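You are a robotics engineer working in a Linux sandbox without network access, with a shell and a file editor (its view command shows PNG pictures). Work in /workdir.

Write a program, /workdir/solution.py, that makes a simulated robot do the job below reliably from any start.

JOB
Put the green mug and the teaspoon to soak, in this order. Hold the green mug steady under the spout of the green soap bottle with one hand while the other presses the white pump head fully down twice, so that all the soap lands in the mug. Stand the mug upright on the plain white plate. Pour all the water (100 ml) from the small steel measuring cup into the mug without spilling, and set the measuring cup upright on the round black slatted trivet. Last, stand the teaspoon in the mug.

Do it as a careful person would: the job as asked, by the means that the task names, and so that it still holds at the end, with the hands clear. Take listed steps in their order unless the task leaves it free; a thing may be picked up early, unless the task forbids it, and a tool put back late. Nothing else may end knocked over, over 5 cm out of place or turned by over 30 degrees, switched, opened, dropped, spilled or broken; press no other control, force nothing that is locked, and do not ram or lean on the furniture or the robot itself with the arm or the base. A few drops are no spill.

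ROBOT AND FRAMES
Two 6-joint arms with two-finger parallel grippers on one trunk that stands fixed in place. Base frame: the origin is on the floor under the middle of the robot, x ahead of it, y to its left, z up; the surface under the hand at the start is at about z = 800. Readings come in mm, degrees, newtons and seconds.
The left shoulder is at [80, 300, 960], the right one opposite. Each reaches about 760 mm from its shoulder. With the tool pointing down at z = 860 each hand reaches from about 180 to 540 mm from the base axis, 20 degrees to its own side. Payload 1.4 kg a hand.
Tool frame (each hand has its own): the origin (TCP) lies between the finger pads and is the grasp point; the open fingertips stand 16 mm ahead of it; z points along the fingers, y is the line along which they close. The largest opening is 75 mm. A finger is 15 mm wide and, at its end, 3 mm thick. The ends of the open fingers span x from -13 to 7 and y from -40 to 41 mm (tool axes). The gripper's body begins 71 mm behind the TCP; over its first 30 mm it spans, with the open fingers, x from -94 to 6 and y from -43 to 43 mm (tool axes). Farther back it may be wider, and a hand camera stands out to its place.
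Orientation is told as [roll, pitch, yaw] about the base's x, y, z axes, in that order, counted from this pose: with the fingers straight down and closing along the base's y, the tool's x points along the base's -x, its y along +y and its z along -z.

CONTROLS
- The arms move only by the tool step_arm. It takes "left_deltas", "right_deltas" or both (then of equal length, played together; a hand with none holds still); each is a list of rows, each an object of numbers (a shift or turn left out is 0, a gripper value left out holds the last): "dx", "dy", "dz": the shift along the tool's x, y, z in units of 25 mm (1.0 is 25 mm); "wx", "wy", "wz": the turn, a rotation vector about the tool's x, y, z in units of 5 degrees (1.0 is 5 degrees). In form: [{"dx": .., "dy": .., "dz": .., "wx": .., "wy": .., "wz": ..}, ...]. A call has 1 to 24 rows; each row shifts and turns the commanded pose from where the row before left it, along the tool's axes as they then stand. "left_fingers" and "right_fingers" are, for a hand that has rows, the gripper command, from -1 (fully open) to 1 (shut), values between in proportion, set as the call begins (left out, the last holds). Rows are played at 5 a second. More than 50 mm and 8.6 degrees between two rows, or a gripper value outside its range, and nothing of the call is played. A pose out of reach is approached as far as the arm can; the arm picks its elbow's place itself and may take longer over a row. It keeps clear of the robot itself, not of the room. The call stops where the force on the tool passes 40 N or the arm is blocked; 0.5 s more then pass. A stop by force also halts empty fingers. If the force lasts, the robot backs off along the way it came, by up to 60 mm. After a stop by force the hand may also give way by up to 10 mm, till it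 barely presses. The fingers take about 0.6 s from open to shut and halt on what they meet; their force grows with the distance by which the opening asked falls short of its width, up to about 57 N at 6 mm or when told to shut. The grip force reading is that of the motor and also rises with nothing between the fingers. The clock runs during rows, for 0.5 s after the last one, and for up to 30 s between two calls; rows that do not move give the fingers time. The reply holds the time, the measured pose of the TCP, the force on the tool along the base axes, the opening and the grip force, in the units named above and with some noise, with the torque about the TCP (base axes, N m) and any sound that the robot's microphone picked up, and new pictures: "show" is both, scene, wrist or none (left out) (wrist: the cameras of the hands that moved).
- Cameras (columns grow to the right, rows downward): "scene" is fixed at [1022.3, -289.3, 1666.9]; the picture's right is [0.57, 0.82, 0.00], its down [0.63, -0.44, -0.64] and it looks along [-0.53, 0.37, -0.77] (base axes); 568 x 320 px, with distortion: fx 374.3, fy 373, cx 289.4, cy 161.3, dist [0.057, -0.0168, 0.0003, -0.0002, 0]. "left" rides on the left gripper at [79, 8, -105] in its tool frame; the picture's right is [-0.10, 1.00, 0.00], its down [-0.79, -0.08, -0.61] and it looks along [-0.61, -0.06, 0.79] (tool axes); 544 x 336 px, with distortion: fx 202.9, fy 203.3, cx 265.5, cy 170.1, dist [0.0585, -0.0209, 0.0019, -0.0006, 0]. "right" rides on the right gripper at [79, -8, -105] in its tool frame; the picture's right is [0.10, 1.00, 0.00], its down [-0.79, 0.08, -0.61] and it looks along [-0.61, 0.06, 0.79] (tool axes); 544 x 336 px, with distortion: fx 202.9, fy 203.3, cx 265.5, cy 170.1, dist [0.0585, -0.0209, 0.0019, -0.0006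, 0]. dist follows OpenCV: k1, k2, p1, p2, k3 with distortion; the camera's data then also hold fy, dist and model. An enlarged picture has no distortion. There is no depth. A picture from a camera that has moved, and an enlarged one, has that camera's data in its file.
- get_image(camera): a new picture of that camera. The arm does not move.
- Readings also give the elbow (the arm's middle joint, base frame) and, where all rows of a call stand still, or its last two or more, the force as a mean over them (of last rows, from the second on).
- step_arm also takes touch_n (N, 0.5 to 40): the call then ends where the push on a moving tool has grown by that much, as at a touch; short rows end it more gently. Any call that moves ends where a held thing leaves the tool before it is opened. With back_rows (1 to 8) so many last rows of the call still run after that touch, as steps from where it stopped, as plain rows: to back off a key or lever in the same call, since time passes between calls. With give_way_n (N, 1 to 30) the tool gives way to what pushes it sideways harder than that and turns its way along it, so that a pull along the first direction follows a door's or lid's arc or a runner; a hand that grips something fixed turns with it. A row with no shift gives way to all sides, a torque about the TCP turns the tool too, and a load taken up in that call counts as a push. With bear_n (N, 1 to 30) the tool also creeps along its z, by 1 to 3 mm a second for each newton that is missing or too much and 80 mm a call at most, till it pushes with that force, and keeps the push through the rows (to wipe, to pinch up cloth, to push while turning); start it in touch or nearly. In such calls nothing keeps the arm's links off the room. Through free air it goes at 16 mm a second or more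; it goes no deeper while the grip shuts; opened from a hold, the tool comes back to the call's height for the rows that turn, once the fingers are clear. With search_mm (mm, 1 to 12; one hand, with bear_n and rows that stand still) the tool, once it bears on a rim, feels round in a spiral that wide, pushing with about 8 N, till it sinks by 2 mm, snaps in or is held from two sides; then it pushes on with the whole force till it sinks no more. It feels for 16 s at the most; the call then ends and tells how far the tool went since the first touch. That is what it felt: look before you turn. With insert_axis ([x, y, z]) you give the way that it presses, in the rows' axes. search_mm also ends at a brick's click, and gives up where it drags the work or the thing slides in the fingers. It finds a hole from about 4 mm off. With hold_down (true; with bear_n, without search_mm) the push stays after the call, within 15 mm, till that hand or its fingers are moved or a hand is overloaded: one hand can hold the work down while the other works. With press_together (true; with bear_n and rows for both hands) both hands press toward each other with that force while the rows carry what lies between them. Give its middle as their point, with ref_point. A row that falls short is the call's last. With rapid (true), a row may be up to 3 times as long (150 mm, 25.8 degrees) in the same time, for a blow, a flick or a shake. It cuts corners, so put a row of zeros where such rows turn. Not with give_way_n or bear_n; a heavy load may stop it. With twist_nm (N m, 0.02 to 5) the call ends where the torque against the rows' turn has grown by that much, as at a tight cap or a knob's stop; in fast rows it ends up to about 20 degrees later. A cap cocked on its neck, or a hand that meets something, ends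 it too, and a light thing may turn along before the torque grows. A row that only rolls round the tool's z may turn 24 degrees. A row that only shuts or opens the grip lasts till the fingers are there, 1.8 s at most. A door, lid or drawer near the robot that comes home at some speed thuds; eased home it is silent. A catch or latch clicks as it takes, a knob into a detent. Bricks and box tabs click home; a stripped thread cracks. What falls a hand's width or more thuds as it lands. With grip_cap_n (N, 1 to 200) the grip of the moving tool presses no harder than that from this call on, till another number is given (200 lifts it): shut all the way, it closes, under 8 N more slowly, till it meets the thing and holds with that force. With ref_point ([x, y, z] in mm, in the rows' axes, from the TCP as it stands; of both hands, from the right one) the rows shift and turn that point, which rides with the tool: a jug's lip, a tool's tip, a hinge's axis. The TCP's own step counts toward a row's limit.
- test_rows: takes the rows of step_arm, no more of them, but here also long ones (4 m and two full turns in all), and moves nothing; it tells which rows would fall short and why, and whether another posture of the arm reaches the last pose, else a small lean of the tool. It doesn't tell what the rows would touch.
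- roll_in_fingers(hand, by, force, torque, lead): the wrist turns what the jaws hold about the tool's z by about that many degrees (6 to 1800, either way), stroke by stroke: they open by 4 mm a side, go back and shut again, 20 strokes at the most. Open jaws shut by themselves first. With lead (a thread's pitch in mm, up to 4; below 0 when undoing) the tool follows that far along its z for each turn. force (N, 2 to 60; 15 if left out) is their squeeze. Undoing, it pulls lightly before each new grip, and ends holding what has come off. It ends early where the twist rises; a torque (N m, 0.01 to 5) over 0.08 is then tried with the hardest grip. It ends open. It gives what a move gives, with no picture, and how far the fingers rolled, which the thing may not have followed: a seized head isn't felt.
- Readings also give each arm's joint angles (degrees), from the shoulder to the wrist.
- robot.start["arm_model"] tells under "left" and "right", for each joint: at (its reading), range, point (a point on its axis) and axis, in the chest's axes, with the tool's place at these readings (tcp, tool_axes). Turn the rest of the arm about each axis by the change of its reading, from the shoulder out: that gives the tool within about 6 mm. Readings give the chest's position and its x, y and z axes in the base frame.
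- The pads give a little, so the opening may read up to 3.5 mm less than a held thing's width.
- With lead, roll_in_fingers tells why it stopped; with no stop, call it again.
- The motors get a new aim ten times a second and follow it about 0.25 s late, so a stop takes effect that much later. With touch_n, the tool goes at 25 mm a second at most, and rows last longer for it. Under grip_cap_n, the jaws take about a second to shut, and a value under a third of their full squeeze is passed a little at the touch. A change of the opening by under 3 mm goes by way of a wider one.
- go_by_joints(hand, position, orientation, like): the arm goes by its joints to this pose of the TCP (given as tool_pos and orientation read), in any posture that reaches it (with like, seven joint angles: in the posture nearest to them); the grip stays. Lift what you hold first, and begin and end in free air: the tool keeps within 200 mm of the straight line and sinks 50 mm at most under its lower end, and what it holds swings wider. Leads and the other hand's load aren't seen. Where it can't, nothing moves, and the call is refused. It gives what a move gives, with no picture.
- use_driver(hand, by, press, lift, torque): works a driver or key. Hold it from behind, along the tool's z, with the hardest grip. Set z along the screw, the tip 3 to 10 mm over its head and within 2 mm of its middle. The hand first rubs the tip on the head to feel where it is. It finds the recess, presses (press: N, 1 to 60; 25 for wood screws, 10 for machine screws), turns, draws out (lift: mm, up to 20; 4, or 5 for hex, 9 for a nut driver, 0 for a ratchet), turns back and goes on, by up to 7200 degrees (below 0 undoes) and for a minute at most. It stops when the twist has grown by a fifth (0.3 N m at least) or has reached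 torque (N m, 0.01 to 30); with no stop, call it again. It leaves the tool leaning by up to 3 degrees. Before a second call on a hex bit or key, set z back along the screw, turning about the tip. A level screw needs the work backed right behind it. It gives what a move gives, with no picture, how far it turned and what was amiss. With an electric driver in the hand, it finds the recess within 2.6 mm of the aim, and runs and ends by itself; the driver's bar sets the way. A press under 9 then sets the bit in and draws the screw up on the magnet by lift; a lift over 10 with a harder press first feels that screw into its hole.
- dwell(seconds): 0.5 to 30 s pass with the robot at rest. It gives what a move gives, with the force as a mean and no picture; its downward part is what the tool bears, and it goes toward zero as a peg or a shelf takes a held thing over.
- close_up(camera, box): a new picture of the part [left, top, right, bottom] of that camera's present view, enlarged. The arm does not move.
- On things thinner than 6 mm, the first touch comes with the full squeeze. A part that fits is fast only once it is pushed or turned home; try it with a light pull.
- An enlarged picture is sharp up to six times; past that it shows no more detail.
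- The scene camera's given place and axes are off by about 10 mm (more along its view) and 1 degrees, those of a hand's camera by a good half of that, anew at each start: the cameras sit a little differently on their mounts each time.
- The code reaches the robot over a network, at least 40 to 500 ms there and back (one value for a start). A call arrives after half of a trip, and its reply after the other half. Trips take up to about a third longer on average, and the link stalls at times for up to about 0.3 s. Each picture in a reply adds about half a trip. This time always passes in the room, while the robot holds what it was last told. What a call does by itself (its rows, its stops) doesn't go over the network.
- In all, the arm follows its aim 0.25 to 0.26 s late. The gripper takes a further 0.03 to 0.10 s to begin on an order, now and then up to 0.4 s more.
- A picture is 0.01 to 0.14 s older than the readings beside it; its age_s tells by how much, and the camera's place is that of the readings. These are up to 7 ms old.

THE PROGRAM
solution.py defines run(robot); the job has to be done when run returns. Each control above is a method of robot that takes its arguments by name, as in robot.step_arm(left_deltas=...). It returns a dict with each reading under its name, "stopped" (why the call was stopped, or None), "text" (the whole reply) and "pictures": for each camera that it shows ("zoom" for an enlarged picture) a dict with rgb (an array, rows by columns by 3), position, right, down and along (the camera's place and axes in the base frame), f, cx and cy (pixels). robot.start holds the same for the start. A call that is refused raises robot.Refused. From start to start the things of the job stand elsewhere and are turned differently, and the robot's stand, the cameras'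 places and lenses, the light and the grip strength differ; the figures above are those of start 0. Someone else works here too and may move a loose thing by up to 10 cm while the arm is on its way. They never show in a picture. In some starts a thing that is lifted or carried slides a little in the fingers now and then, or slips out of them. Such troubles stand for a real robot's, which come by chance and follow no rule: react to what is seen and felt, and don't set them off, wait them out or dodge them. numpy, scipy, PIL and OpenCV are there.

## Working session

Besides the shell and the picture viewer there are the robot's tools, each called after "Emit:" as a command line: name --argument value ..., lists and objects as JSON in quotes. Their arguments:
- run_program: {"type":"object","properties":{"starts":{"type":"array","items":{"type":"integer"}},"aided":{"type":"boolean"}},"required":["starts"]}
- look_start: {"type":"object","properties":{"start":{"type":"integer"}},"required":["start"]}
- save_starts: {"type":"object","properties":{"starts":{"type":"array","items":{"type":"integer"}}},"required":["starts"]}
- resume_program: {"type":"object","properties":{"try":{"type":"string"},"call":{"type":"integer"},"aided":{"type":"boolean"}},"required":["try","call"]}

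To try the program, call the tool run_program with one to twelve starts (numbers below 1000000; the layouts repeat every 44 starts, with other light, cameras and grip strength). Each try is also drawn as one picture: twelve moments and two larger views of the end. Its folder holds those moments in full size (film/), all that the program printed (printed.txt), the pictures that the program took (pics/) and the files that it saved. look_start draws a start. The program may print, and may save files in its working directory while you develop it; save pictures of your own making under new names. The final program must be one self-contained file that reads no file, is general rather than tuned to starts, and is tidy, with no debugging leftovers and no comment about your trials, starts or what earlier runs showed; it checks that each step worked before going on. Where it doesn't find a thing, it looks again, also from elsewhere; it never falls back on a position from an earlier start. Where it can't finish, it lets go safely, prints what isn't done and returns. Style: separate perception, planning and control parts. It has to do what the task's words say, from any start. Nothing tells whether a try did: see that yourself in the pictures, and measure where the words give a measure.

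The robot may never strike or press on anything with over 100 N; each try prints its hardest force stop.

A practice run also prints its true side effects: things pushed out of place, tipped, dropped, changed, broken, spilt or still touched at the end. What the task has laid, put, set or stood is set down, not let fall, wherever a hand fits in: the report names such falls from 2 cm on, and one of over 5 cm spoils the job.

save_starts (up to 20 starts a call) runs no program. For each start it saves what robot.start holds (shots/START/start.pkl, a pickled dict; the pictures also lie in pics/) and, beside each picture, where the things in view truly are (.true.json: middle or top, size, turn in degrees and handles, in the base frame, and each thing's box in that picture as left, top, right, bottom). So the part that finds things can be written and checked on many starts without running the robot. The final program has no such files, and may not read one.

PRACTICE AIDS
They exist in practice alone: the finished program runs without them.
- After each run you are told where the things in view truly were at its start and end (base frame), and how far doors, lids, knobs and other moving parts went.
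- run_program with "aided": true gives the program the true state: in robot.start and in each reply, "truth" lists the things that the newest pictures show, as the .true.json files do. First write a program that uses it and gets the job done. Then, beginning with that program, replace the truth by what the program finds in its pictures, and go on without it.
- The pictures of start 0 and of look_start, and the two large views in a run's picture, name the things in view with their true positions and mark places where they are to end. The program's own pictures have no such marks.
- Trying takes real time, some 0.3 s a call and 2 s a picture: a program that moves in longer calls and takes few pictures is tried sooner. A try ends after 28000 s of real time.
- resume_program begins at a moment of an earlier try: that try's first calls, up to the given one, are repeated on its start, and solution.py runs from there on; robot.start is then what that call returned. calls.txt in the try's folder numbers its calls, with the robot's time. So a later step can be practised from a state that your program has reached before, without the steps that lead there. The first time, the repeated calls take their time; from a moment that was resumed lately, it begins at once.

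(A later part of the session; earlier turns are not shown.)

Emit:
run_program --starts '[224,225,226,227,228,229,230,231,232,233,234,235]' --aided true

```text
start 224: the program ran to its end; ended at 820 s after 565 calls; force stops 0; side effects: none; picture: runs/053_start224/film.png
truly, at the start (base frame, mm): mug middle [561.0, -152.0, 847.0], turned -130.0 degrees; soap pump middle [756.0, -22.0, 965.0], slid to -0.0 (shut 0.0, open 13.0); side plate middle [768.0, -304.0, 810.0], turned -48.0 degrees; measuring cup middle [477.0, 1.0, 826.0], turned 152.0 degrees; trivet middle [771.0, 177.0, 809.0], turned 135.0 degrees; teaspoon middle [557.0, 140.0, 807.0], turned 11.0 degrees; measuring jug middle [658.0, 375.0, 872.0], turned 95.0 degrees
truly, at the end (base frame, mm): mug middle [754.0, -305.0, 854.0], turned -180.0 degrees; soap pump middle [756.0, -22.0, 965.0], slid to -0.0 (shut 0.0, open 13.0); side plate middle [768.0, -304.0, 810.0], turned -48.0 degrees; measuring cup middle [729.0, 186.0, 844.0], turned 165.0 degrees; trivet middle [771.0, 177.0, 809.0], turned 135.0 degrees; teaspoon middle [793.0, -305.0, 877.0], turned -180.0 degrees
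truly, parts that move: soap pump slides from 0 (shut) to 13 (open) mm: -0 at the start, -0 to 2.7 on the way, -0 at the end
All steps done.

start 225: the program ran to its end; ended at 716 s after 664 calls; force stops 0; side effects: none; picture: runs/053_start225/film.png
truly, at the start (base frame, mm): mug middle [468.0, -238.0, 847.0], turned -114.0 degrees; soap pump middle [569.0, -300.0, 965.0], slid to -0.0 (shut 0.0, open 13.0); side plate middle [383.0, -484.0, 810.0], turned -137.0 degrees; measuring cup middle [386.0, -48.0, 826.0], turned -103.0 degrees; trivet middle [775.0, -182.0, 809.0], turned 176.0 degrees; teaspoon middle [583.0, -67.0, 807.0], turned -81.0 degrees; soap bottle middle [580.0, -300.0, 866.0], turned 0.0 degrees; small tray middle [767.0, -474.0, 810.0], turned 90.0 degrees; plastic cup middle [773.0, -524.0, 841.0], turned 65.0 degrees
truly, at the end (base frame, mm): mug middle [382.0, -501.0, 854.0], turned -91.0 degrees; soap pump middle [569.0, -300.0, 965.0], slid to -0.0 (shut 0.0, open 13.0); side plate middle [383.0, -484.0, 810.0], turned -137.0 degrees; measuring cup middle [715.0, -182.0, 844.0], turned 178.0 degrees; trivet middle [775.0, -182.0, 809.0], turned 176.0 degrees; teaspoon middle [382.0, -505.0, 877.0], turned 90.0 degrees; kitchen roll middle [370.0, -750.0, 915.0], turned 90.0 degrees
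truly, parts that move: soap pump slides from 0 (shut) to 13 (open) mm: -0 at the start, -0 to 3.3 on the way, -0 at the end; thermometer button slides from 0 (shut) to 2 (open) mm: -0 at the start, -0 to -0 on the way, -0 at the end
soap in the mug: the mug has been moved
All steps done.

start 226: the program ran to its end; ended at 509 s after 498 calls; force stops 0; side effects: none; picture: runs/053_start226/film.png
truly, at the start (base frame, mm): mug middle [406.0, 105.0, 847.0], turned 135.0 degrees; soap pump middle [569.0, 100.0, 965.0], slid to -0.0 (shut 0.0, open 13.0); side plate middle [438.0, -86.0, 810.0], turned -90.0 degrees; measuring cup middle [422.0, 374.0, 826.0], turned -36.0 degrees; trivet middle [777.0, 222.0, 809.0], turned -86.0 degrees; teaspoon middle [621.0, 301.0, 807.0], turned 86.0 degrees; kitchen roll middle [370.0, -350.0, 915.0], turned 90.0 degrees; soap bottle middle [580.0, 100.0, 866.0], turned 0.0 degrees; plastic cup middle [773.0, -124.0, 841.0], turned 65.0 degrees; measuring jug middle [780.0, 450.0, 872.0], turned 50.0 degrees; frying pan middle [736.0, -316.0, 840.0], turned 109.0 degrees; small tray middle [767.0, -74.0, 810.0], turned 90.0 degrees; skimmer middle [400.0, -650.0, 809.0], turned 90.0 degrees
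truly, at the end (base frame, mm): mug middle [430.0, -54.0, 854.0], turned 124.0 degrees; soap pump middle [569.0, 100.0, 965.0], slid to -0.0 (shut 0.0, open 13.0); side plate middle [438.0, -86.0, 810.0], turned -90.0 degrees; measuring cup middle [721.0, 212.0, 844.0], turned -180.0 degrees; trivet middle [777.0, 222.0, 809.0], turned -86.0 degrees; teaspoon middle [380.0, -88.0, 820.0], turned -37.0 degrees; kitchen roll middle [370.0, -350.0, 915.0], turned 90.0 degrees; skimmer middle [400.0, -650.0, 809.0], turned 90.0 degrees
truly, parts that move: soap pump slides from 0 (shut) to 13 (open) mm: -0 at the start, -0 to 1.5 on the way, -0 at the end; thermometer button slides from 0 (shut) to 2 (open) mm: -0 at the start, -0 to -0 on the way, -0 at the end
All steps done.

start 227: the program ran to its end; ended at 613 s after 549 calls; force stops 0; side effects: none; picture: runs/053_start227/film.png
truly, at the start (base frame, mm): mug middle [475.0, 58.0, 847.0], turned -54.0 degrees; soap pump middle [619.0, 50.0, 965.0], slid to -0.0 (shut 0.0, open 13.0); side plate middle [540.0, -150.0, 810.0], turned 90.0 degrees; measuring cup middle [434.0, 233.0, 826.0], turned -33.0 degrees; trivet middle [770.0, 180.0, 809.0], turned 90.0 degrees; teaspoon middle [624.0, 196.0, 807.0], turned 94.0 degrees; kitchen roll middle [420.0, -400.0, 915.0], turned 90.0 degrees; frying pan middle [786.0, -366.0, 840.0], turned 109.0 degrees; plastic cup middle [823.0, -174.0, 841.0], turned 65.0 degrees; soap bottle middle [630.0, 50.0, 866.0], turned 0.0 degrees; small tray middle [817.0, -124.0, 810.0], turned 90.0 degrees; skimmer middle [450.0, -700.0, 809.0], turned 90.0 degrees; tongs middle [585.0, -705.0, 815.0], turned 90.0 degrees; measuring jug middle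 [830.0, 400.0, 872.0], turned 50.0 degrees
truly, at the end (base frame, mm): mug middle [544.0, -167.0, 854.0], turned -74.0 degrees; soap pump middle [619.0, 50.0, 965.0], slid to -0.0 (shut 0.0, open 13.0); side plate middle [540.0, -150.0, 810.0], turned 90.0 degrees; measuring cup middle [701.0, 217.0, 844.0], turned 134.0 degrees; trivet middle [770.0, 180.0, 809.0], turned 90.0 degrees; teaspoon middle [552.0, -166.0, 876.0], turned 138.0 degrees; kitchen roll middle [420.0, -400.0, 915.0], turned 90.0 degrees
truly, parts that move: soap pump slides from 0 (shut) to 13 (open) mm: -0 at the start, -0 to 3.8 on the way, -0 at the end; thermometer button slides from 0 (shut) to 2 (open) mm: -0 at the start, -0 to -0 on the way, -0 at the end
All steps done.

start 228: the program ran to its end; ended at 616 s after 502 calls; force stops 0; side effects: none; picture: runs/053_start228/film.png
truly, at the start (base frame, mm): mug middle [396.0, -123.0, 847.0], turned 124.0 degrees; soap pump middle [569.0, -200.0, 965.0], slid to -0.0 (shut 0.0, open 13.0); side plate middle [381.0, -439.0, 810.0], turned 112.0 degrees; measuring cup middle [422.0, 133.0, 826.0], turned -164.0 degrees; trivet middle [765.0, -101.0, 809.0], turned -175.0 degrees; teaspoon middle [574.0, 128.0, 807.0], turned -78.0 degrees; soap bottle middle [580.0, -200.0, 866.0], turned 0.0 degrees; kitchen roll middle [370.0, -650.0, 915.0], turned 90.0 degrees; small tray middle [767.0, -374.0, 810.0], turned 90.0 degrees; plastic cup middle [773.0, -424.0, 841.0], turned 65.0 degrees; measuring jug middle [780.0, 150.0, 872.0], turned 50.0 degrees
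truly, at the end (base frame, mm): mug middle [387.0, -424.0, 854.0], turned 76.0 degrees; soap pump middle [569.0, -200.0, 965.0], slid to -0.0 (shut 0.0, open 13.0); side plate middle [381.0, -439.0, 810.0], turned 112.0 degrees; measuring cup middle [710.0, -93.0, 844.0], turned 180.0 degrees; trivet middle [765.0, -101.0, 809.0], turned -175.0 degrees; teaspoon middle [383.0, -463.0, 878.0], turned 93.0 degrees; kitchen roll middle [370.0, -650.0, 915.0], turned 90.0 degrees
truly, parts that move: soap pump slides from 0 (shut) to 13 (open) mm: -0 at the start, -0 to 2.2 on the way, -0 at the end; thermometer button slides from 0 (shut) to 2 (open) mm: -0 at the start, -0 to -0 on the way, -0 at the end
All steps done.

start 229: the program ran to its end; ended at 533 s after 433 calls; force stops 0; side effects: none; picture: runs/053_start229/film.png
truly, at the start (base frame, mm): mug middle [363.0, -196.0, 847.0], turned 164.0 degrees; soap pump middle [569.0, -200.0, 965.0], slid to -0.0 (shut 0.0, open 13.0); side plate middle [403.0, -412.0, 810.0], turned -33.0 degrees; measuring cup middle [527.0, -40.0, 826.0], turned 155.0 degrees; trivet middle [764.0, -104.0, 809.0], turned 73.0 degrees; teaspoon middle [565.0, 114.0, 807.0], turned 38.0 degrees; soap bottle middle [580.0, -200.0, 866.0], turned 0.0 degrees; kitchen roll middle [370.0, -650.0, 915.0], turned 90.0 degrees; small tray middle [767.0, -374.0, 810.0], turned 90.0 degrees; plastic cup middle [773.0, -424.0, 841.0], turned 65.0 degrees; measuring jug middle [780.0, 150.0, 872.0], turned 50.0 degrees
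truly, at the end (base frame, mm): mug middle [404.0, -412.0, 854.0], turned 131.0 degrees; soap pump middle [569.0, -200.0, 965.0], slid to -0.0 (shut 0.0, open 13.0); side plate middle [403.0, -412.0, 810.0], turned -33.0 degrees; measuring cup middle [709.0, -97.0, 844.0], turned -178.0 degrees; trivet middle [764.0, -104.0, 809.0], turned 73.0 degrees; teaspoon middle [420.0, -409.0, 874.0], turned -69.0 degrees; kitchen roll middle [377.0, -660.0, 915.0], turned 90.0 degrees
truly, parts that move: soap pump slides from 0 (shut) to 13 (open) mm: -0 at the start, -0 to 3.7 on the way, -0 at the end; thermometer button slides from 0 (shut) to 2 (open) mm: -0 at the start, -0 to -0 on the way, -0 at the end
All steps done.

start 230: the program ran to its end; ended at 916 s after 671 calls; force stops 0; side effects: none; picture: runs/053_start230/film.png
truly, at the start (base frame, mm): mug middle [433.0, -21.0, 847.0], turned 18.0 degrees; soap pump middle [569.0, 0.0, 965.0], slid to -0.0 (shut 0.0, open 13.0); side plate middle [417.0, -253.0, 810.0], turned -100.0 degrees; measuring cup middle [454.0, 211.0, 826.0], turned -21.0 degrees; trivet middle [763.0, 102.0, 809.0], turned 174.0 degrees; teaspoon middle [591.0, 394.0, 807.0], turned 104.0 degrees; kitchen roll middle [370.0, -450.0, 915.0], turned 90.0 degrees; soap bottle middle [580.0, 0.0, 866.0], turned 0.0 degrees; plastic cup middle [773.0, -224.0, 841.0], turned 65.0 degrees; measuring jug middle [780.0, 350.0, 872.0], turned 50.0 degrees; small tray middle [767.0, -174.0, 810.0], turned 90.0 degrees; frying pan middle [736.0, -416.0, 840.0], turned 109.0 degrees
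truly, at the end (base frame, mm): mug middle [419.0, -277.0, 854.0], turned -89.0 degrees; soap pump middle [569.0, 0.0, 965.0], slid to -0.0 (shut 0.0, open 13.0); side plate middle [417.0, -253.0, 810.0], turned -100.0 degrees; measuring cup middle [728.0, 112.0, 844.0], turned 164.0 degrees; trivet middle [763.0, 102.0, 809.0], turned 174.0 degrees; teaspoon middle [591.0, 394.0, 807.0], turned 104.0 degrees; kitchen roll middle [370.0, -450.0, 915.0], turned 90.0 degrees
truly, parts that move: soap pump slides from 0 (shut) to 13 (open) mm: -0 at the start, -0 to 3.1 on the way, -0 at the end
water in the mug: the left arm was stopped: stopped in row 8 (left hand): the held thing left the tool; the commanded pose is now the measured one
Giving up: the spoon was not found
Not done: teaspoon in the mug
In doubt: the cup fell with the water in it, so some may have been spilt

start 231: the program ran to its end; ended at 505 s after 497 calls; force stops 0; side effects: none; picture: runs/053_start231/film.png
truly, at the start (base frame, mm): mug middle [333.0, -197.0, 847.0], turned -41.0 degrees; soap pump middle [519.0, -250.0, 965.0], slid to -0.0 (shut 0.0, open 13.0); side plate middle [378.0, -448.0, 810.0], turned 7.0 degrees; measuring cup middle [462.0, 122.0, 826.0], turned 38.0 degrees; trivet middle [700.0, -151.0, 809.0], turned 167.0 degrees; teaspoon middle [509.0, -91.0, 807.0], turned -87.0 degrees; soap bottle middle [530.0, -250.0, 866.0], turned 0.0 degrees; small tray middle [717.0, -424.0, 810.0], turned 90.0 degrees; plastic cup middle [723.0, -474.0, 841.0], turned 65.0 degrees; measuring jug middle [730.0, 100.0, 872.0], turned 50.0 degrees; kitchen roll middle [320.0, -700.0, 915.0], turned 90.0 degrees
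truly, at the end (base frame, mm): mug middle [381.0, -467.0, 854.0], turned -94.0 degrees; soap pump middle [519.0, -251.0, 965.0], slid to -0.0 (shut 0.0, open 13.0); side plate middle [378.0, -448.0, 810.0], turned 7.0 degrees; measuring cup middle [660.0, -153.0, 844.0], turned 179.0 degrees; trivet middle [700.0, -151.0, 809.0], turned 167.0 degrees; teaspoon middle [393.0, -464.0, 876.0], turned 133.0 degrees; kitchen roll middle [320.0, -700.0, 915.0], turned 90.0 degrees
truly, parts that move: soap pump slides from 0 (shut) to 13 (open) mm: -0 at the start, -0 to 3.7 on the way, -0 at the end; thermometer button slides from 0 (shut) to 2 (open) mm: -0 at the start, -0 to -0 on the way, -0 at the end
All steps done.

start 232: the program ran to its end; ended at 540 s after 509 calls; force stops 0; side effects: none; picture: runs/053_start232/film.png
truly, at the start (base frame, mm): mug middle [374.0, -146.0, 847.0], turned -65.0 degrees; soap pump middle [519.0, -150.0, 965.0], slid to -0.0 (shut 0.0, open 13.0); side plate middle [379.0, -362.0, 810.0], turned -2.0 degrees; measuring cup middle [405.0, 79.0, 826.0], turned 25.0 degrees; trivet middle [704.0, -41.0, 809.0], turned 108.0 degrees; teaspoon middle [548.0, 135.0, 807.0], turned 91.0 degrees; soap bottle middle [530.0, -150.0, 866.0], turned 0.0 degrees; kitchen roll middle [320.0, -600.0, 915.0], turned 90.0 degrees; small tray middle [717.0, -324.0, 810.0], turned 90.0 degrees; plastic cup middle [723.0, -374.0, 841.0], turned 65.0 degrees; measuring jug middle [730.0, 200.0, 872.0], turned 50.0 degrees
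truly, at the end (base frame, mm): mug middle [397.0, -356.0, 854.0], turned 14.0 degrees; soap pump middle [519.0, -150.0, 965.0], slid to -0.0 (shut 0.0, open 13.0); side plate middle [379.0, -362.0, 810.0], turned -2.0 degrees; measuring cup middle [664.0, -42.0, 844.0], turned -180.0 degrees; trivet middle [704.0, -41.0, 809.0], turned 108.0 degrees; teaspoon middle [366.0, -378.0, 878.0], turned 59.0 degrees; kitchen roll middle [320.0, -600.0, 915.0], turned 90.0 degrees
truly, parts that move: soap pump slides from 0 (shut) to 13 (open) mm: -0 at the start, -0 to 3 on the way, -0 at the end; thermometer button slides from 0 (shut) to 2 (open) mm: -0 at the start, -0 to -0 on the way, -0 at the end
All steps done.

start 233: the program ran to its end; ended at 552 s after 487 calls; force stops 0; side effects: none; picture: runs/053_start233/film.png
truly, at the start (base frame, mm): mug middle [318.0, -214.0, 847.0], turned -119.0 degrees; soap pump middle [469.0, -200.0, 965.0], slid to -0.0 (shut 0.0, open 13.0); side plate middle [390.0, -400.0, 810.0], turned 90.0 degrees; measuring cup middle [256.0, 95.0, 826.0], turned 122.0 degrees; trivet middle [714.0, -82.0, 809.0], turned 85.0 degrees; teaspoon middle [455.0, 40.0, 807.0], turned -46.0 degrees; soap bottle middle [480.0, -200.0, 866.0], turned 0.0 degrees; small tray middle [667.0, -374.0, 810.0], turned 90.0 degrees; plastic cup middle [673.0, -424.0, 841.0], turned 65.0 degrees; measuring jug middle [680.0, 150.0, 872.0], turned 50.0 degrees; kitchen roll middle [270.0, -650.0, 915.0], turned 90.0 degrees; probe thermometer middle [830.0, -390.0, 813.0], turned 86.0 degrees
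truly, at the end (base frame, mm): mug middle [384.0, -396.0, 854.0], turned 134.0 degrees; soap pump middle [469.0, -200.0, 965.0], slid to -0.0 (shut 0.0, open 13.0); side plate middle [390.0, -400.0, 810.0], turned 90.0 degrees; measuring cup middle [676.0, -83.0, 844.0], turned 179.0 degrees; trivet middle [714.0, -82.0, 809.0], turned 85.0 degrees; teaspoon middle [411.0, -426.0, 877.0], turned 136.0 degrees; kitchen roll middle [270.0, -650.0, 915.0], turned 90.0 degrees; soap bottle middle [480.0, -200.0, 866.0], turned 0.0 degrees
truly, parts that move: soap pump slides from 0 (shut) to 13 (open) mm: -0 at the start, -0 to 3.4 on the way, -0 at the end; thermometer button slides from 0 (shut) to 2 (open) mm: -0 at the start, -0 to -0 on the way, -0 at the end
All steps done.

start 234: the program ran to its end; ended at 523 s after 509 calls; force stops 0; side effects: none; picture: runs/053_start234/film.png
truly, at the start (base frame, mm): mug middle [317.0, -185.0, 847.0], turned -102.0 degrees; soap pump middle [469.0, -200.0, 965.0], slid to -0.0 (shut 0.0, open 13.0); side plate middle [337.0, -420.0, 810.0], turned -87.0 degrees; measuring cup middle [394.0, 1.0, 826.0], turned -123.0 degrees; trivet middle [718.0, -98.0, 809.0], turned 2.0 degrees; teaspoon middle [497.0, 198.0, 807.0], turned -104.0 degrees; soap bottle middle [480.0, -200.0, 866.0], turned 0.0 degrees; small tray middle [667.0, -374.0, 810.0], turned 90.0 degrees; plastic cup middle [673.0, -424.0, 841.0], turned 65.0 degrees; measuring jug middle [680.0, 150.0, 872.0], turned 50.0 degrees; kitchen roll middle [270.0, -650.0, 915.0], turned 90.0 degrees; probe thermometer middle [830.0, -390.0, 813.0], turned 86.0 degrees
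truly, at the end (base frame, mm): mug middle [329.0, -410.0, 854.0], turned 128.0 degrees; soap pump middle [469.0, -200.0, 965.0], slid to -0.0 (shut 0.0, open 13.0); side plate middle [337.0, -420.0, 810.0], turned -87.0 degrees; measuring cup middle [675.0, -98.0, 844.0], turned -180.0 degrees; trivet middle [718.0, -98.0, 809.0], turned 2.0 degrees; teaspoon middle [352.0, -443.0, 878.0], turned 132.0 degrees; kitchen roll middle [270.0, -650.0, 915.0], turned 90.0 degrees; soap bottle middle [480.0, -200.0, 866.0], turned 0.0 degrees
truly, parts that move: soap pump slides from 0 (shut) to 13 (open) mm: -0 at the start, -0 to 2.7 on the way, -0 at the end; thermometer button slides from 0 (shut) to 2 (open) mm: -0 at the start, -0 to -0 on the way, -0 at the end
All steps done.

start 235: the program ran to its end; ended at 472 s after 449 calls; force stops 0; side effects: none; picture: runs/053_start235/film.png
truly, at the start (base frame, mm): mug middle [415.0, 86.0, 847.0], turned -53.0 degrees; soap pump middle [569.0, 0.0, 965.0], slid to -0.0 (shut 0.0, open 13.0); side plate middle [394.0, -227.0, 810.0], turned 6.0 degrees; measuring cup middle [391.0, 251.0, 826.0], turned 155.0 degrees; trivet middle [730.0, 87.0, 809.0], turned 2.0 degrees; teaspoon middle [610.0, 325.0, 807.0], turned -101.0 degrees; kitchen roll middle [370.0, -450.0, 915.0], turned 90.0 degrees; soap bottle middle [580.0, 0.0, 866.0], turned 0.0 degrees; plastic cup middle [773.0, -224.0, 841.0], turned 65.0 degrees; measuring jug middle [780.0, 350.0, 872.0], turned 50.0 degrees; small tray middle [767.0, -174.0, 810.0], turned 90.0 degrees; frying pan middle [736.0, -416.0, 840.0], turned 109.0 degrees
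truly, at the end (base frame, mm): mug middle [390.0, -253.0, 854.0], turned -123.0 degrees; soap pump middle [569.0, 0.0, 965.0], slid to -0.0 (shut 0.0, open 13.0); side plate middle [394.0, -227.0, 810.0], turned 6.0 degrees; measuring cup middle [694.0, 95.0, 844.0], turned 166.0 degrees; trivet middle [730.0, 87.0, 809.0], turned 2.0 degrees; teaspoon middle [417.0, -246.0, 877.0], turned 132.0 degrees; kitchen roll middle [370.0, -450.0, 915.0], turned 90.0 degrees
truly, parts that move: soap pump slides from 0 (shut) to 13 (open) mm: -0 at the start, -0 to 3.3 on the way, -0 at the end
All steps done.
```

```bash
cd /workdir; cat tools/lg.sh; cat exp/devhooks.py | head -150; W=200 tools/lg.sh runs/053_start226 420 510
```

```text
#!/bin/bash
# lg.sh rundir from to [s]   (s: with steps)
f=/workdir/runs/$1/log.txt
if [ -n "$4" ]; then cat $f; else grep -v "  step " $f; fi | awk -v a=$2 -v b=$3 '$1+0>=a && $1+0<=b' | sed -E 's/ +/ /g; s/(roll|jug|trivet):[^ ]* ?//g' | cut -c1-${W:-210}
# ---- dev hooks (logging only) ----
import time as _time, traceback as _tb, os as _os, pickle as _pk
np.set_printoptions(precision=1,suppress=True,linewidth=220)
_LOG=None;_BL=[];_HELD=set();_TR={};_N=[0];_CLK=[0.]
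def _p(*a): print('%6.1f'%_CLK[0],*a,file=_LOG,flush=True)
_NAMES={'mug':'mug','cup':'measuring cup','spoon':'teaspoon','plate':'side plate','trivet':'trivet','bottle':'soap bottle'}
_CEN={'mug':(19,0,47.5),'cup':(43.5,0,26),'spoon':(47,0,7),'plate':(0,0,10),'trivet':(0,0,9),'bottle':(0,0,66)}
def _err(B,name):
    t=_TR.get(_NAMES.get(name))
    if t is None or name not in B.anchor: return ''
    P=B.pose(name);e=carry(P,_CEN[name])-t['centre']
    return 'err%s y%d tilt %d/%s'%(e.round().astype(int),wrap(yaw_of(P)+180*(name=='spoon')-t['yaw']) if name in('mug','cup','spoon') else 0,lean_of(P),t.get('tilt'))
class _Proxy:
    def __init__(s,r): s._r=r;s.start=r.start;s.Refused=r.Refused;s._note(r.start)
    def _note(s,r):
        if 'clock' in r: _CLK[0]=r['clock']
        for t in r.get('truth') or ():
            o=_TR.get(t['name']);_TR[t['name']]=t
            if o and _BL and _LOG and t['name'] not in('soap pump','spatula'):
                d=np.subtract(t['centre'],o['centre']);n={v:k for k,v in _NAMES.items()}.get(t['name'])
                if (length(d)>2.5 or abs(wrap(t.get('yaw',0)-o.get('yaw',0)))>3) and n not in _BL[0].holder and n not in _HELD: _p('MOVED',t['name'],d,wrap(t.get('yaw',0)-o.get('yaw',0)))
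            if _BL: _HELD.discard({v:k for k,v in _NAMES.items()}.get(t['name']))
        if _BL: _HELD.update(_BL[0].holder)
    def __getattr__(s,k):
        f=getattr(s._r,k)
        def g(**kw):
            r=f(**kw);s._note(r)
            if k=='step_arm':
                sd='left' if 'left_deltas' in kw else 'right'
                _p('      step',sd[0],len(kw[sd+'_deltas']),np.array(r[sd+'_tool_pos']),'w',r[sd+'_gripper_width'],'F',np.array(r[sd+'_contact_force']),r['stopped'] or '',*[l for l in r['text'].split('\n') if 'sound' in l.lower() or 'short' in l.lower() or 'heard' in l.lower()])
            if k=='test_rows' and 'short' in r['text']: _p('SHORT',r['text'][:200])
            return r
        return g
def _wrap(cls,name,after=None,before=None):
    f=getattr(cls,name)
    def g(self,*a,**k):
        if before: before(self,*a,**k)
        r=f(self,*a,**k)
        if after: after(self,r,*a,**k)
        return r
    setattr(cls,name,g)
def _draw(view,S):
    sc=1 if view.size[0]>700 else 1.5
    im=cv2.resize(view.rgb,None,fx=sc,fy=sc,interpolation=cv2.INTER_CUBIC);B=S.belief
    for name in B.anchor:
        eye=S._hide_others(view,name);o=Outline.of(name);px,nr,dp,fc=view.project(o,(eye@B.pose(name))[None])
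        seen=view.cover[view.cells(px[0])]>dp[0]
        for p,n,f,m,s,d in zip(px[0],nr[0],fc[0],o.marks,seen,dp[0]):
            if not f or d<20 or abs(p).max()>5000: continue
            p=(p+.5)*sc-.5;t=np.array([-n[1],n[0]])*1.5*sc
            if m[7]==0: cv2.line(im,tuple(np.int32((p-t)*16)),tuple(np.int32((p+t)*16)),(255,0,0) if s else (0,0,255),1,cv2.LINE_AA,4)
    _N[0]+=1;cv2.imwrite('v%03d.jpg'%_N[0],im[...,::-1],[cv2.IMWRITE_JPEG_QUALITY,88]);return _N[0]
_FITS={}
def _see_before(S,view,name,shifted=None,fits=None): S.last=None
def _see_after(S,r,view,name,shifted=None,fits=None):
    if shifted is None: _FITS.setdefault(name,[]).append('-' if S.last is None else '%s%.2f/%.1f/%d'%({True:'',False:'F',None:'?'}[r],S.last.fit,S.last.share,S.last.surprise))
_wrap(Sight,'see',_see_after,_see_before)
def _track_after(S,r,view,*a):
    _p('   view',_draw(view,S),view.camera,' '.join('%s:%s'%(k,','.join(v)) for k,v in _FITS.items() if set(v)!={'-'}),list(S.turn_votes) or '');_FITS.clear()
def _track_before(S,view,names=Sight.ORDER,steady=()):
    _pk.dump(dict(belief=S.belief.__dict__,table=None,camera=view.camera,png=cv2.imencode('.png',view.rgb)[1],f=view.f,centre=view.centre,blank=np.packbits(view.blank),names=names,steady=steady,votes=S.turn_votes,truth=_TR,n=_N[0]+1,t=_CLK[0]),open('track%03d.pkl'%(_N[0]+1),'wb'))
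_wrap(Sight,'track_all',_track_after,_track_before)
_wrap(Sight,'find',lambda S,r,view,name,*a:_p('   find',view.camera,name,r,'%.2f/%.1f'%(S.first.fit,S.first.share) if hasattr(S,'first') else '',_err(S.belief,name)))
_wrap(Sight,'choose_hold',lambda S,r,views,*a:_p('   hold',[_draw(v,S) for v in views],r,np.round(np.array(S.results)*100),_err(S.belief,'spoon')))
def _ss(S,r,view):
    _p('  spoon_stands',view.camera,r,'%.2f/%.1f'%(S.last.fit,S.last.share));_pk.dump((view.rgb,view.f,view.centre,inverse(S.belief.camera(view.camera))@S.belief.pose('mug')),open('stands%d.pkl'%_N[0],'wb'))
_wrap(Sight,'spoon_stands',_ss)
_wrap(Scout,'check',lambda s,r,side,names:_p('  check',side,r,*['| %s %s'%(n,_err(s.belief,n)) for n in names]))
def _surv(s,r):
    _BL[:]=[s.belief]
    for n in s.belief.anchor: _p('  have',n,s.belief.pose(n)[:2,3],'%d'%yaw_of(s.belief.pose(n)),n in s.sure,_err(s.belief,n))
    for sd in SIDES: _p('  cal',sd,s.belief._part((sd,'offset'),None),s.belief._part((sd,'base'),None)[:3])
    tb=s.sight.table;cv2.imwrite('table.png',np.uint8(np.dstack([tb.inside*120,np.minimum(tb._room*2,255),(tb._clutter==0)*255]))[::-1,::-1])
_wrap(Scout,'survey',_surv)
_wrap(Scout,'look_at',before=lambda s,p,e:_p('look_at',p))
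_wrap(Router,'route',lambda s,r,a,b:_p('    route',s.space.side,None if r is None else len(r),'m%d'%s.margin,'gaps',s.end_gaps,'to',b))
def _weight(s):
    u=s._sag(s.joints,1.0);return float(u@(s.joints-s.aim+s.lead)/(u@u))
Arm.weight=_weight
_wrap(Arm,'settle',lambda s,r,*a:_p('    settled',s.side,'miss %.1f W %.1f'%(s.miss(),s.weight())))
_wrap(Job,'reach_over',lambda s,r,name,st:_p('PICK',name,r[0],GRASPS[name].index(r[1]),s.planner.totals[:3],untwist(r[2]@inverse(r[1].meant))[3:]))
_wrap(Job,'bring',lambda s,r,side,st,c,*a:_p('BROUGHT',st.name,type(st).__name__,st.meets,r,'%.1f'%c[r or 0]))
_wrap(Job,'on_pump',lambda s,r,side,touch:_p('  on_pump',r,carry(s.belief.tool(side),FINGERTIP)-carry(touch,FINGERTIP),'tilt %d'%(180-lean_of(touch))))
def _rec(s):
    _p('RECOVER',_N[0]);_pk.dump((s.belief.__dict__,s.sight.table.__dict__),open('belief%d.pkl'%_N[0],'wb'))
_wrap(Job,'recover',before=_rec)
_oi=Trouble.__init__
def _ti(self,*a): _p('TROUBLE',*a);_oi(self,*a)
Trouble.__init__=_ti
_run=run
def run(robot):
    global _LOG
    cv2.setNumThreads(1);_LOG=open('log.txt','w');t0=_time.process_time()
    try: _run(_Proxy(robot))
    except Exception: _tb.print_exc(file=_LOG);print('CRASH',_tb.format_exc()[-400:])
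    _p('cpu',_time.process_time()-t0);_LOG.close()grep: /workdir/runs/runs/053_start226/log.txt: No such file or directory
```

```bash
cd /workdir; sed -n '1,271p' src/b_perception.py
```

```text
from a_models import *  # dev-only

# ======================================================================================
# PERCEPTION: outlines of the things, matched to pictures and fused in one belief
# ======================================================================================

# A mark is a point of a thing with what a picture should show there. Its columns: point (3),
# tangent (3), radius of the tube whose outline it lies on (signed), cue, weight.
EDGE, GREEN, NOT_GREEN, DARK, PLAIN, BUSY = range(6)


def marks(points, count, radius=0.0, cue=EDGE, weight=1.0):
    """Marks along a line; with a radius, along both outlines of a tube round it."""
    cuts = spaced(points, 2 * count + 1)
    tangents = np.diff(cuts[::2], axis=0)
    rows = np.c_[cuts[1::2], tangents / length(tangents)[:, None]]
    return np.vstack([np.c_[rows, np.tile([offset, cue, weight], (count, 1))] for offset in {radius, -radius}])


def upright(bottom, top):
    return [(0, 0, bottom), (0, 0, top)]


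def both_sides(points, count, **options):
    return [marks(np.asarray(points) * [1, sign, 1], count, **options) for sign in (1, -1)]


CUP_HANDLE_SIDE = np.array([(43, 7.3, 50.4), (85, 8.3, 50.4), (114, 9.8, 50.2), (122, 7.6, 50.3), (125.5, 2, 50.3)])
SPOON_BOWL_SIDE = np.array([(-23, 0, 9), (-21, 5.4, 9), (-14, 11, 8.5), (-4, 14, 8.4), (5, 14.6, 8.3), (13, 13, 8.4), (21.5, 6, 8.7)])

# For each thing: the marks that look alike from every side, and those that tell how it is turned.
MARKS = {
    "mug": ([marks(arc(37.4, 94.6), 28), marks(arc(37, 1.7), 20, weight=0.7), marks(upright(8, 90), 7, 38.4),
             *[marks(arc(35.5, z), 12, cue=GREEN) for z in (20, 47, 75)], marks(arc(18, 95), 6, cue=NOT_GREEN, weight=2)],
            [marks(MUG_HANDLE, 10, 5.7), marks(MUG_HANDLE[1:-1], 8, cue=GREEN, weight=1.5)]),
    "cup": ([marks(arc(38.8, 52), 32), marks(upright(8, 48), 3, 36.8, weight=0.4), marks(arc(36.4, 0.5), 16, weight=0.3),
             marks(arc(20, 52), 6, cue=NOT_GREEN), marks(upright(15, 35), 3, 55, PLAIN, 0.4)],
            both_sides(CUP_HANDLE_SIDE, 10)),
    "spoon": ([marks(arc(6, 8), 5, cue=BUSY), marks(arc(42, 0), 8, cue=PLAIN, weight=0.5)],
              [*both_sides(SPOON_BOWL_SIDE, 10), marks(SPOON_HANDLE[:4], 6, 1.7), marks(SPOON_HANDLE[3:], 6, 2.9),
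               marks(SPOON_HANDLE[1:], 5, 17, PLAIN, 0.5), marks([(130, -9, 3), (130, 9, 3)], 2, cue=PLAIN)]),
    "bottle": ([marks(upright(8, 96), 8, 39.3), marks(arc(38.4, 1), 20, weight=0.7), marks(arc(39.2, 100.5), 16, weight=0.3),
                marks(upright(120, 131), 2, 15.5), marks(arc(15, 175.5), 10, weight=0.5),
                *[marks(arc(r, z), 8, cue=GREEN) for r, z in ((36.5, 17), (36.5, 90), (24, 109), (10, 124))],
                marks(arc(7, 176), 4, cue=NOT_GREEN)],
               [marks([(17, 0, 167.8), (72, 0, 167.8)], 7, 3.0, weight=0.8), marks([(20, 0, 168), (70, 0, 168)], 4, cue=NOT_GREEN),
                *[marks(arc(40, z, -50, 50), 5, weight=0.7) for z in (29.5, 80)],
                *both_sides([(24.6, 31.5, 33), (24.6, 31.5, 75)], 3, weight=0.7),
                *[marks(arc(39, z, -42, 42), 5, cue=NOT_GREEN) for z in (40, 68)], marks(arc(36.5, 54, 70, 290), 12, cue=GREEN)]),
    "plate": ([marks(arc(99.4, 19.2), 48), marks(arc(68, 19), 12, cue=PLAIN), marks(arc(30, 19), 5, cue=PLAIN)], []),
    "trivet": ([marks(arc(90.3, 16), 48), marks(arc(85, 18), 24, cue=DARK), marks(arc(25, 17), 8, cue=NOT_GREEN)], []),
    "roll": ([marks(arc(55.6, 230), 24), marks(arc(20, 229.5), 12), marks(upright(10, 225), 10, 55.5), marks(arc(55.7, 0), 16),
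              marks(upright(40, 150), 5, 25, PLAIN)], []),
    "jug": ([marks(arc(60, 145), 28), marks(upright(10, 70), 4, 52), marks(upright(70, 135), 4, 56.5),
             marks(arc(50, 1), 20), marks(arc(30, 100), 6, cue=NOT_GREEN)], []),
}
# A hand's camera sees the held cup from the side, where its foot and wall tell more than its rim.
HELD_MARKS = {"cup": [marks(arc(36.4, 0.5, -80, 80), 12), marks(upright(4, 44), 4, 36.8, weight=0.7), marks([(39, -6, 43), (39, 6, 43)], 3)]}
CORES = {"mug": (35.0, 4.0, 92.0), "cup": (35.0, 4.0, 49.0), "bottle": (36.0, 4.0, 97.0)}


@dataclass
class Outline:
    marks: np.ndarray
    core: tuple = None

    @classmethod
    def of(cls, name, body=True, turned=True, on_table=True, held=False):
        rows = np.vstack(MARKS[name][0] * body + MARKS[name][1] * turned + HELD_MARKS.get(name, []) * held).astype(np.float32)
        return cls(rows if on_table else rows[rows[:, 7] != PLAIN], CORES.get(name))

    @classmethod
    def of_fingers(cls, opening):
        outer = np.array([(6, 3.1, 12), (6, 5, 0), (6, 8.4, -15), (6, 14.9, -30), (6, 21.2, -45), (6, 24.2, -54)])
        inner = np.array([(-7, 0.2, 14), (-20, 0.7, 2), (-35, 1.8, -14), (-48, 2.6, -29)])
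        apart = [0, opening / 2.0, 0]
        return cls(np.vstack(both_sides(outer + apart, 12) + both_sides(inner + apart, 9)).astype(np.float32))

    def behind_core(self, points, rays):
        """Which points the thing's own body hides."""
        if self.core is None:
            return np.zeros(points.shape[:-1], bool)
        radius, bottom, top = self.core
        x, y, z = np.moveaxis(points, -1, 0)
        dx, dy, dz = np.moveaxis(rays, -1, 0)
        a, b = dx * dx + dy * dy + 1e-6, x * dx + y * dy
        root = np.sqrt(np.maximum(b * b - a * (x * x + y * y - radius ** 2), 0.0))
        dz = np.where(dz == 0, 1e-6, dz)
        low, high = (bottom - z) / dz, (top - z) / dz
        enter = np.maximum(np.maximum((-b - root) / a, np.minimum(low, high)), 0.0)
        return enter < np.minimum((-b + root) / a, np.maximum(low, high))


def camera_pose(picture):
    pose = shift(picture["position"])
    axes = np.stack([picture[axis] for axis in ("right", "down", "along")], -1)
    pose[:3, :3] = Rotation.from_matrix(axes).as_matrix()
    return pose


def pinhole(picture, f, centre, size):
    """The picture as a plain pinhole camera would have taken it, and where it has content."""
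    lens = np.array([[picture["f"], 0, picture["cx"]], [0, picture.get("fy", picture["f"]), picture["cy"]], [0, 0, 1]])
    plain = np.array([[f, 0, centre[0]], [0, f, centre[1]], [0, 0, 1]])
    u, v = cv2.initUndistortRectifyMap(lens, np.asarray(picture.get("dist", np.zeros(5))), None, plain, size, cv2.CV_32FC1)
    height, width = picture["rgb"].shape[:2]
    inset = np.minimum(np.minimum(u, width - 1 - u), np.minimum(v, height - 1 - v))
    return cv2.remap(picture["rgb"], u, v, cv2.INTER_LINEAR, borderMode=cv2.BORDER_REPLICATE), np.maximum(inset, 0.0)


def ramp(values, low, high):
    return np.clip((values - low) / (high - low), 0.0, 1.0)


class View:
    """Pictures from one place, joined and turned into maps of the cues."""

    def __init__(self, camera, pictures):
        self.camera, self.f = camera, float(pictures[0]["f"])
        corners = np.array([(np.array([(0, 0), p["rgb"].shape[1::-1]]) - (p["cx"], p["cy"])) * self.f / p["f"] for p in pictures])
        self.centre = -corners[:, 0].min(0)
        self.size = tuple(int(n) for n in corners[:, 1].max(0) + self.centre)
        total, share = np.zeros(self.size[::-1] + (3,), np.float32), np.zeros(self.size[::-1], np.float32)
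        for picture in pictures:
            rgb, inset = pinhole(picture, self.f, self.centre, self.size)
            total += rgb * (inset + 1e-4)[..., None]
            share += inset + 1e-4
        self.rgb = (total / share[..., None]).astype(np.uint8)
        self.blank = share < 2.5
        self.cover = np.where(self.blank, 0, np.inf).astype(np.float32)
        self._find_cues()

    def _find_cues(self):
        smooth = cv2.GaussianBlur(self.rgb.astype(np.float32), (0, 0), 0.9)
        gx, gy = (cv2.Sobel(smooth, cv2.CV_32F, *order, scale=0.125) for order in ((1, 0), (0, 1)))
        power, doubled = cv2.cartToPolar((gx * gx - gy * gy).mean(-1), 2.0 * (gx * gy).mean(-1))
        slope = np.sqrt(power)
        grain = float(np.clip(np.percentile(slope[::3, ::3], 35), 0.35, 1.2))
        dx, dy = (np.int16(50.0 * part) for part in cv2.polarToCart(slope, doubled / 2.0))
        ridge = cv2.Canny(dx, dy, 90.0 * grain, 140.0 * grain, L2gradient=True) > 0
        strength = (ridge * slope / (slope + 4.0 * grain)).astype(np.float32)
        self._edges, self._blurred = cv2.merge(cv2.polarToCart(strength, doubled)), (None, None)

        red, green, blue = cv2.split(smooth + 6.0)
        bright, dim = np.maximum(np.maximum(red, green), blue), np.minimum(np.minimum(red, green), blue)
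        white = np.percentile(bright[::3, ::3], 92)
        greenness = ramp(1.0 - np.maximum(red, blue) / green, 0.08, 0.22)
        calm = 1.0 - ramp(cv2.blur(slope, (3, 3)), 2.0 + 2.0 * grain, 5.0 + 3.0 * grain)
        plain = calm * ramp(bright / white, 0.33, 0.48) * ramp(dim / bright, 0.7, 0.78)
        cues = [np.ones_like(red), greenness, 1.0 - greenness, 1.0 - ramp(bright / white, 0.6, 0.8), plain, 1.0 - calm]
        self.cues = np.stack([np.uint8(255.0 * cue) for cue in cues], -1)

    def edges(self, blur):
        """Thin edges as vectors of twice their normal's angle, spread over some pixels."""
        blur = 1.5 ** round(np.log(blur) / np.log(1.5))
        if self._blurred[0] != blur:
            self._blurred = blur, cv2.GaussianBlur(self._edges, (0, 0), blur) * np.float32(2.5 * blur)
        return self._blurred[1]

    def pixels(self, points):
        """Pixels of points that are given in the camera's frame."""
        return points[..., :2] * (self.f / np.maximum(points[..., 2:], 10.0)) + self.centre.astype(points.dtype)

    def cells(self, pixels):
        u, v = (np.clip(pixels[..., i] + 0.5, 0, self.size[i] - 1).astype(np.int32) for i in (0, 1))
        return v, u

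    def hide(self, parts):
        """Note the convex parts (in the camera's frame) that may stand before a thing."""
        self.cover.fill(np.inf)
        rim = direction(np.arange(0.0, 360.0, 45.0))
        for part in sorted(parts, key=lambda part: -part[:, 2].mean()):
            part = part[part[:, 2] > 15.0]
            if len(part):
                points = (part[:, None, :3] + (part[:, None, 3:] + 2.0) * rim).reshape(-1, 3)
                hull = cv2.convexHull(np.int32(np.clip(self.pixels(points), -5000, 5000)))
                cv2.fillConvexPoly(self.cover, hull, float(part[:, 2].mean()))
        self.cover[self.blank] = 0.0

    def project(self, outline, poses):
        """Pixels, normals and depths of the marks, and how well each faces the camera: an edge that points at it counts little."""
        poses = poses.astype(np.float32) if len(poses) > 10 else poses
        points, tangents, radii = outline.marks[:, :3], outline.marks[:, 3:6], outline.marks[:, 6:7]
        rays = inverse(poses)[:, None, :3, 3] - points
        across = np.cross(tangents, rays)
        distance = np.sqrt((across * across).sum(-1, keepdims=True)) + 1e-6
        across /= distance
        sine = np.clip(radii / distance, -0.9, 0.9)
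        normals = np.sqrt(1.0 - sine * sine) * across + sine * np.cross(across, tangents)
        points = points + radii * normals
        rotations = np.swapaxes(poses[:, :3, :3], 1, 2)
        inside = points @ rotations + poses[:, None, :3, 3]
        normals = (normals @ rotations)[..., :2]
        normals /= np.sqrt((normals * normals).sum(-1, keepdims=True)) + 1e-9
        broadside = np.maximum(ramp(distance[..., 0] / np.sqrt((rays * rays).sum(-1)), 0.0, 0.5), outline.marks[:, 7] != EDGE)
        return self.pixels(inside), normals, inside[..., 2], broadside * ~outline.behind_core(points, rays)

    def strength(self, cells, normals, blur):
        """How strong an edge with these normals lies at these cells; negative for one that crosses."""
        field, (x, y) = self.edges(blur)[cells], np.moveaxis(normals, -1, 0)
        return np.clip(field[..., 0] * (x * x - y * y) + field[..., 1] * 2.0 * x * y, -0.5, 0.8)

    def judge(self, outline, poses, blur):
        """For each pose: how well what is seen of the thing fits (about 0 to 1), and how much is seen."""
        cue, weights = outline.marks[:, 7].astype(int), outline.marks[:, 8]
        fits, shares = [], []
        for chunk in np.array_split(poses, 1 + len(poses) * len(cue) // 100000):
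            pixels, normals, depths, facing = self.project(outline, chunk)
            cells = self.cells(pixels)
            seen = weights * facing * ((self.cover[cells] > np.maximum(depths, 0.0)) & (depths > 20.0))
            edge, colour = seen * (cue == EDGE), seen * (cue != EDGE)
            fit = (edge * self.strength(cells, normals, blur)).sum(1) / (0.8 * edge.sum(1) + 1.0)
            fits.append(fit - (colour * (1.0 - self.cues[cells + (cue,)] / np.float32(255))).sum(1) / (colour.sum(1) + 1.0))
            shares.append(seen.sum(1) / np.maximum((weights * facing).sum(1), 0.6 * weights.sum()))
        return np.concatenate(fits), np.concatenate(shares)


def evidence(fit, share):
    return share * (fit - 0.15)


@dataclass
class Match:
    """A thing's pose in one view, as a twist from the expected one."""
    step: np.ndarray
    information: np.ndarray
    fit: float
    share: float
    surprise: float


def normal_motion(view, outline, pose, step):
    """The marks at a pose, and how far each moves across its edge for each part of a twist."""
    pixels, normals, depths, facing = view.project(outline, pose @ twist(step + np.vstack([np.zeros(6), 0.01 * np.eye(6)])))
    seen = (facing[0] > 0.0) & (view.cover[view.cells(pixels[0])] > np.maximum(depths[0], 0.0)) & (depths[0] > 20.0)
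    seen &= outline.marks[:, 7] == EDGE
    jacobian = ((pixels[1:] - pixels[0]) * normals[0]).sum(-1).T / 0.01
    return pixels[0][seen], normals[0][seen], depths[0][seen], (outline.marks[:, 8] * facing[0])[seen], jacobian[seen]


def refine(view, outline, pose, prior, step):
    """Pull the outline onto the nearest edges."""
    offsets, information = np.arange(-8.0, 8.5, 0.5), np.zeros((6, 6))
    for width in (3.0, 2.5, 2.0, 1.6, 1.4, 1.4):
        pixels, normals, depths, weights, jacobian = normal_motion(view, outline, pose, step)
        cells = view.cells(pixels[:, None] + offsets[:, None] * normals[:, None])
        pull = np.maximum(view.strength(cells, normals[:, None], 0.7), 0.0) ** 2 * np.exp(-0.5 * (offsets / width) ** 2)
        total = pull.sum(1) + 1e-9
        variance = (0.7 ** 2 + (0.7 * view.f / depths) ** 2) * max(1.0, len(pixels) / 16.0)
        weighted = jacobian.T * (weights * total / (total + 0.3) / variance)
        information = weighted @ jacobian
        step = step + np.linalg.solve(information + prior, weighted @ (pull @ offsets / total) - prior @ step)
    fit, share = view.judge(outline, (pose @ twist(step))[None], 1.5)
    return Match(step, information, float(fit[0]), float(share[0]), float(step @ prior @ step))


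def match(view, outline, pose, spread, rng):
    """The best fit among the poses that a covariance round the expected one allows."""
    root, prior = np.linalg.cholesky(spread), np.linalg.inv(spread)
    jacobian = normal_motion(view, outline, pose, np.zeros(6))[-1]
    doubt = np.sqrt(((jacobian @ root) ** 2).sum(1).mean()) if len(jacobian) else 0.0
    best, scale = np.zeros((1, 6)), 1.3
    while doubt * scale > 1.2:
        count = int(np.clip(60.0 * doubt * scale, 150, 1500))
        tries = np.vstack([best, best[np.arange(count) % len(best)] + scale * rng.standard_normal((count, 6))])
        merit = evidence(*view.judge(outline, pose @ twist(tries @ root.T), np.clip(doubt * scale / 3.5, 1.5, 6.0)))
        best, scale = tries[np.argsort(0.006 * (tries ** 2).sum(1) - merit)[:20]], 0.5 * scale
    found = [refine(view, outline, pose, prior, step) for step in np.vstack([np.zeros(6), best[:3] @ root.T])[:1 + 3 * (len(best) > 1)]]
    return max(found, key=lambda m: evidence(m.fit, m.share) - 0.006 * m.surprise)
```

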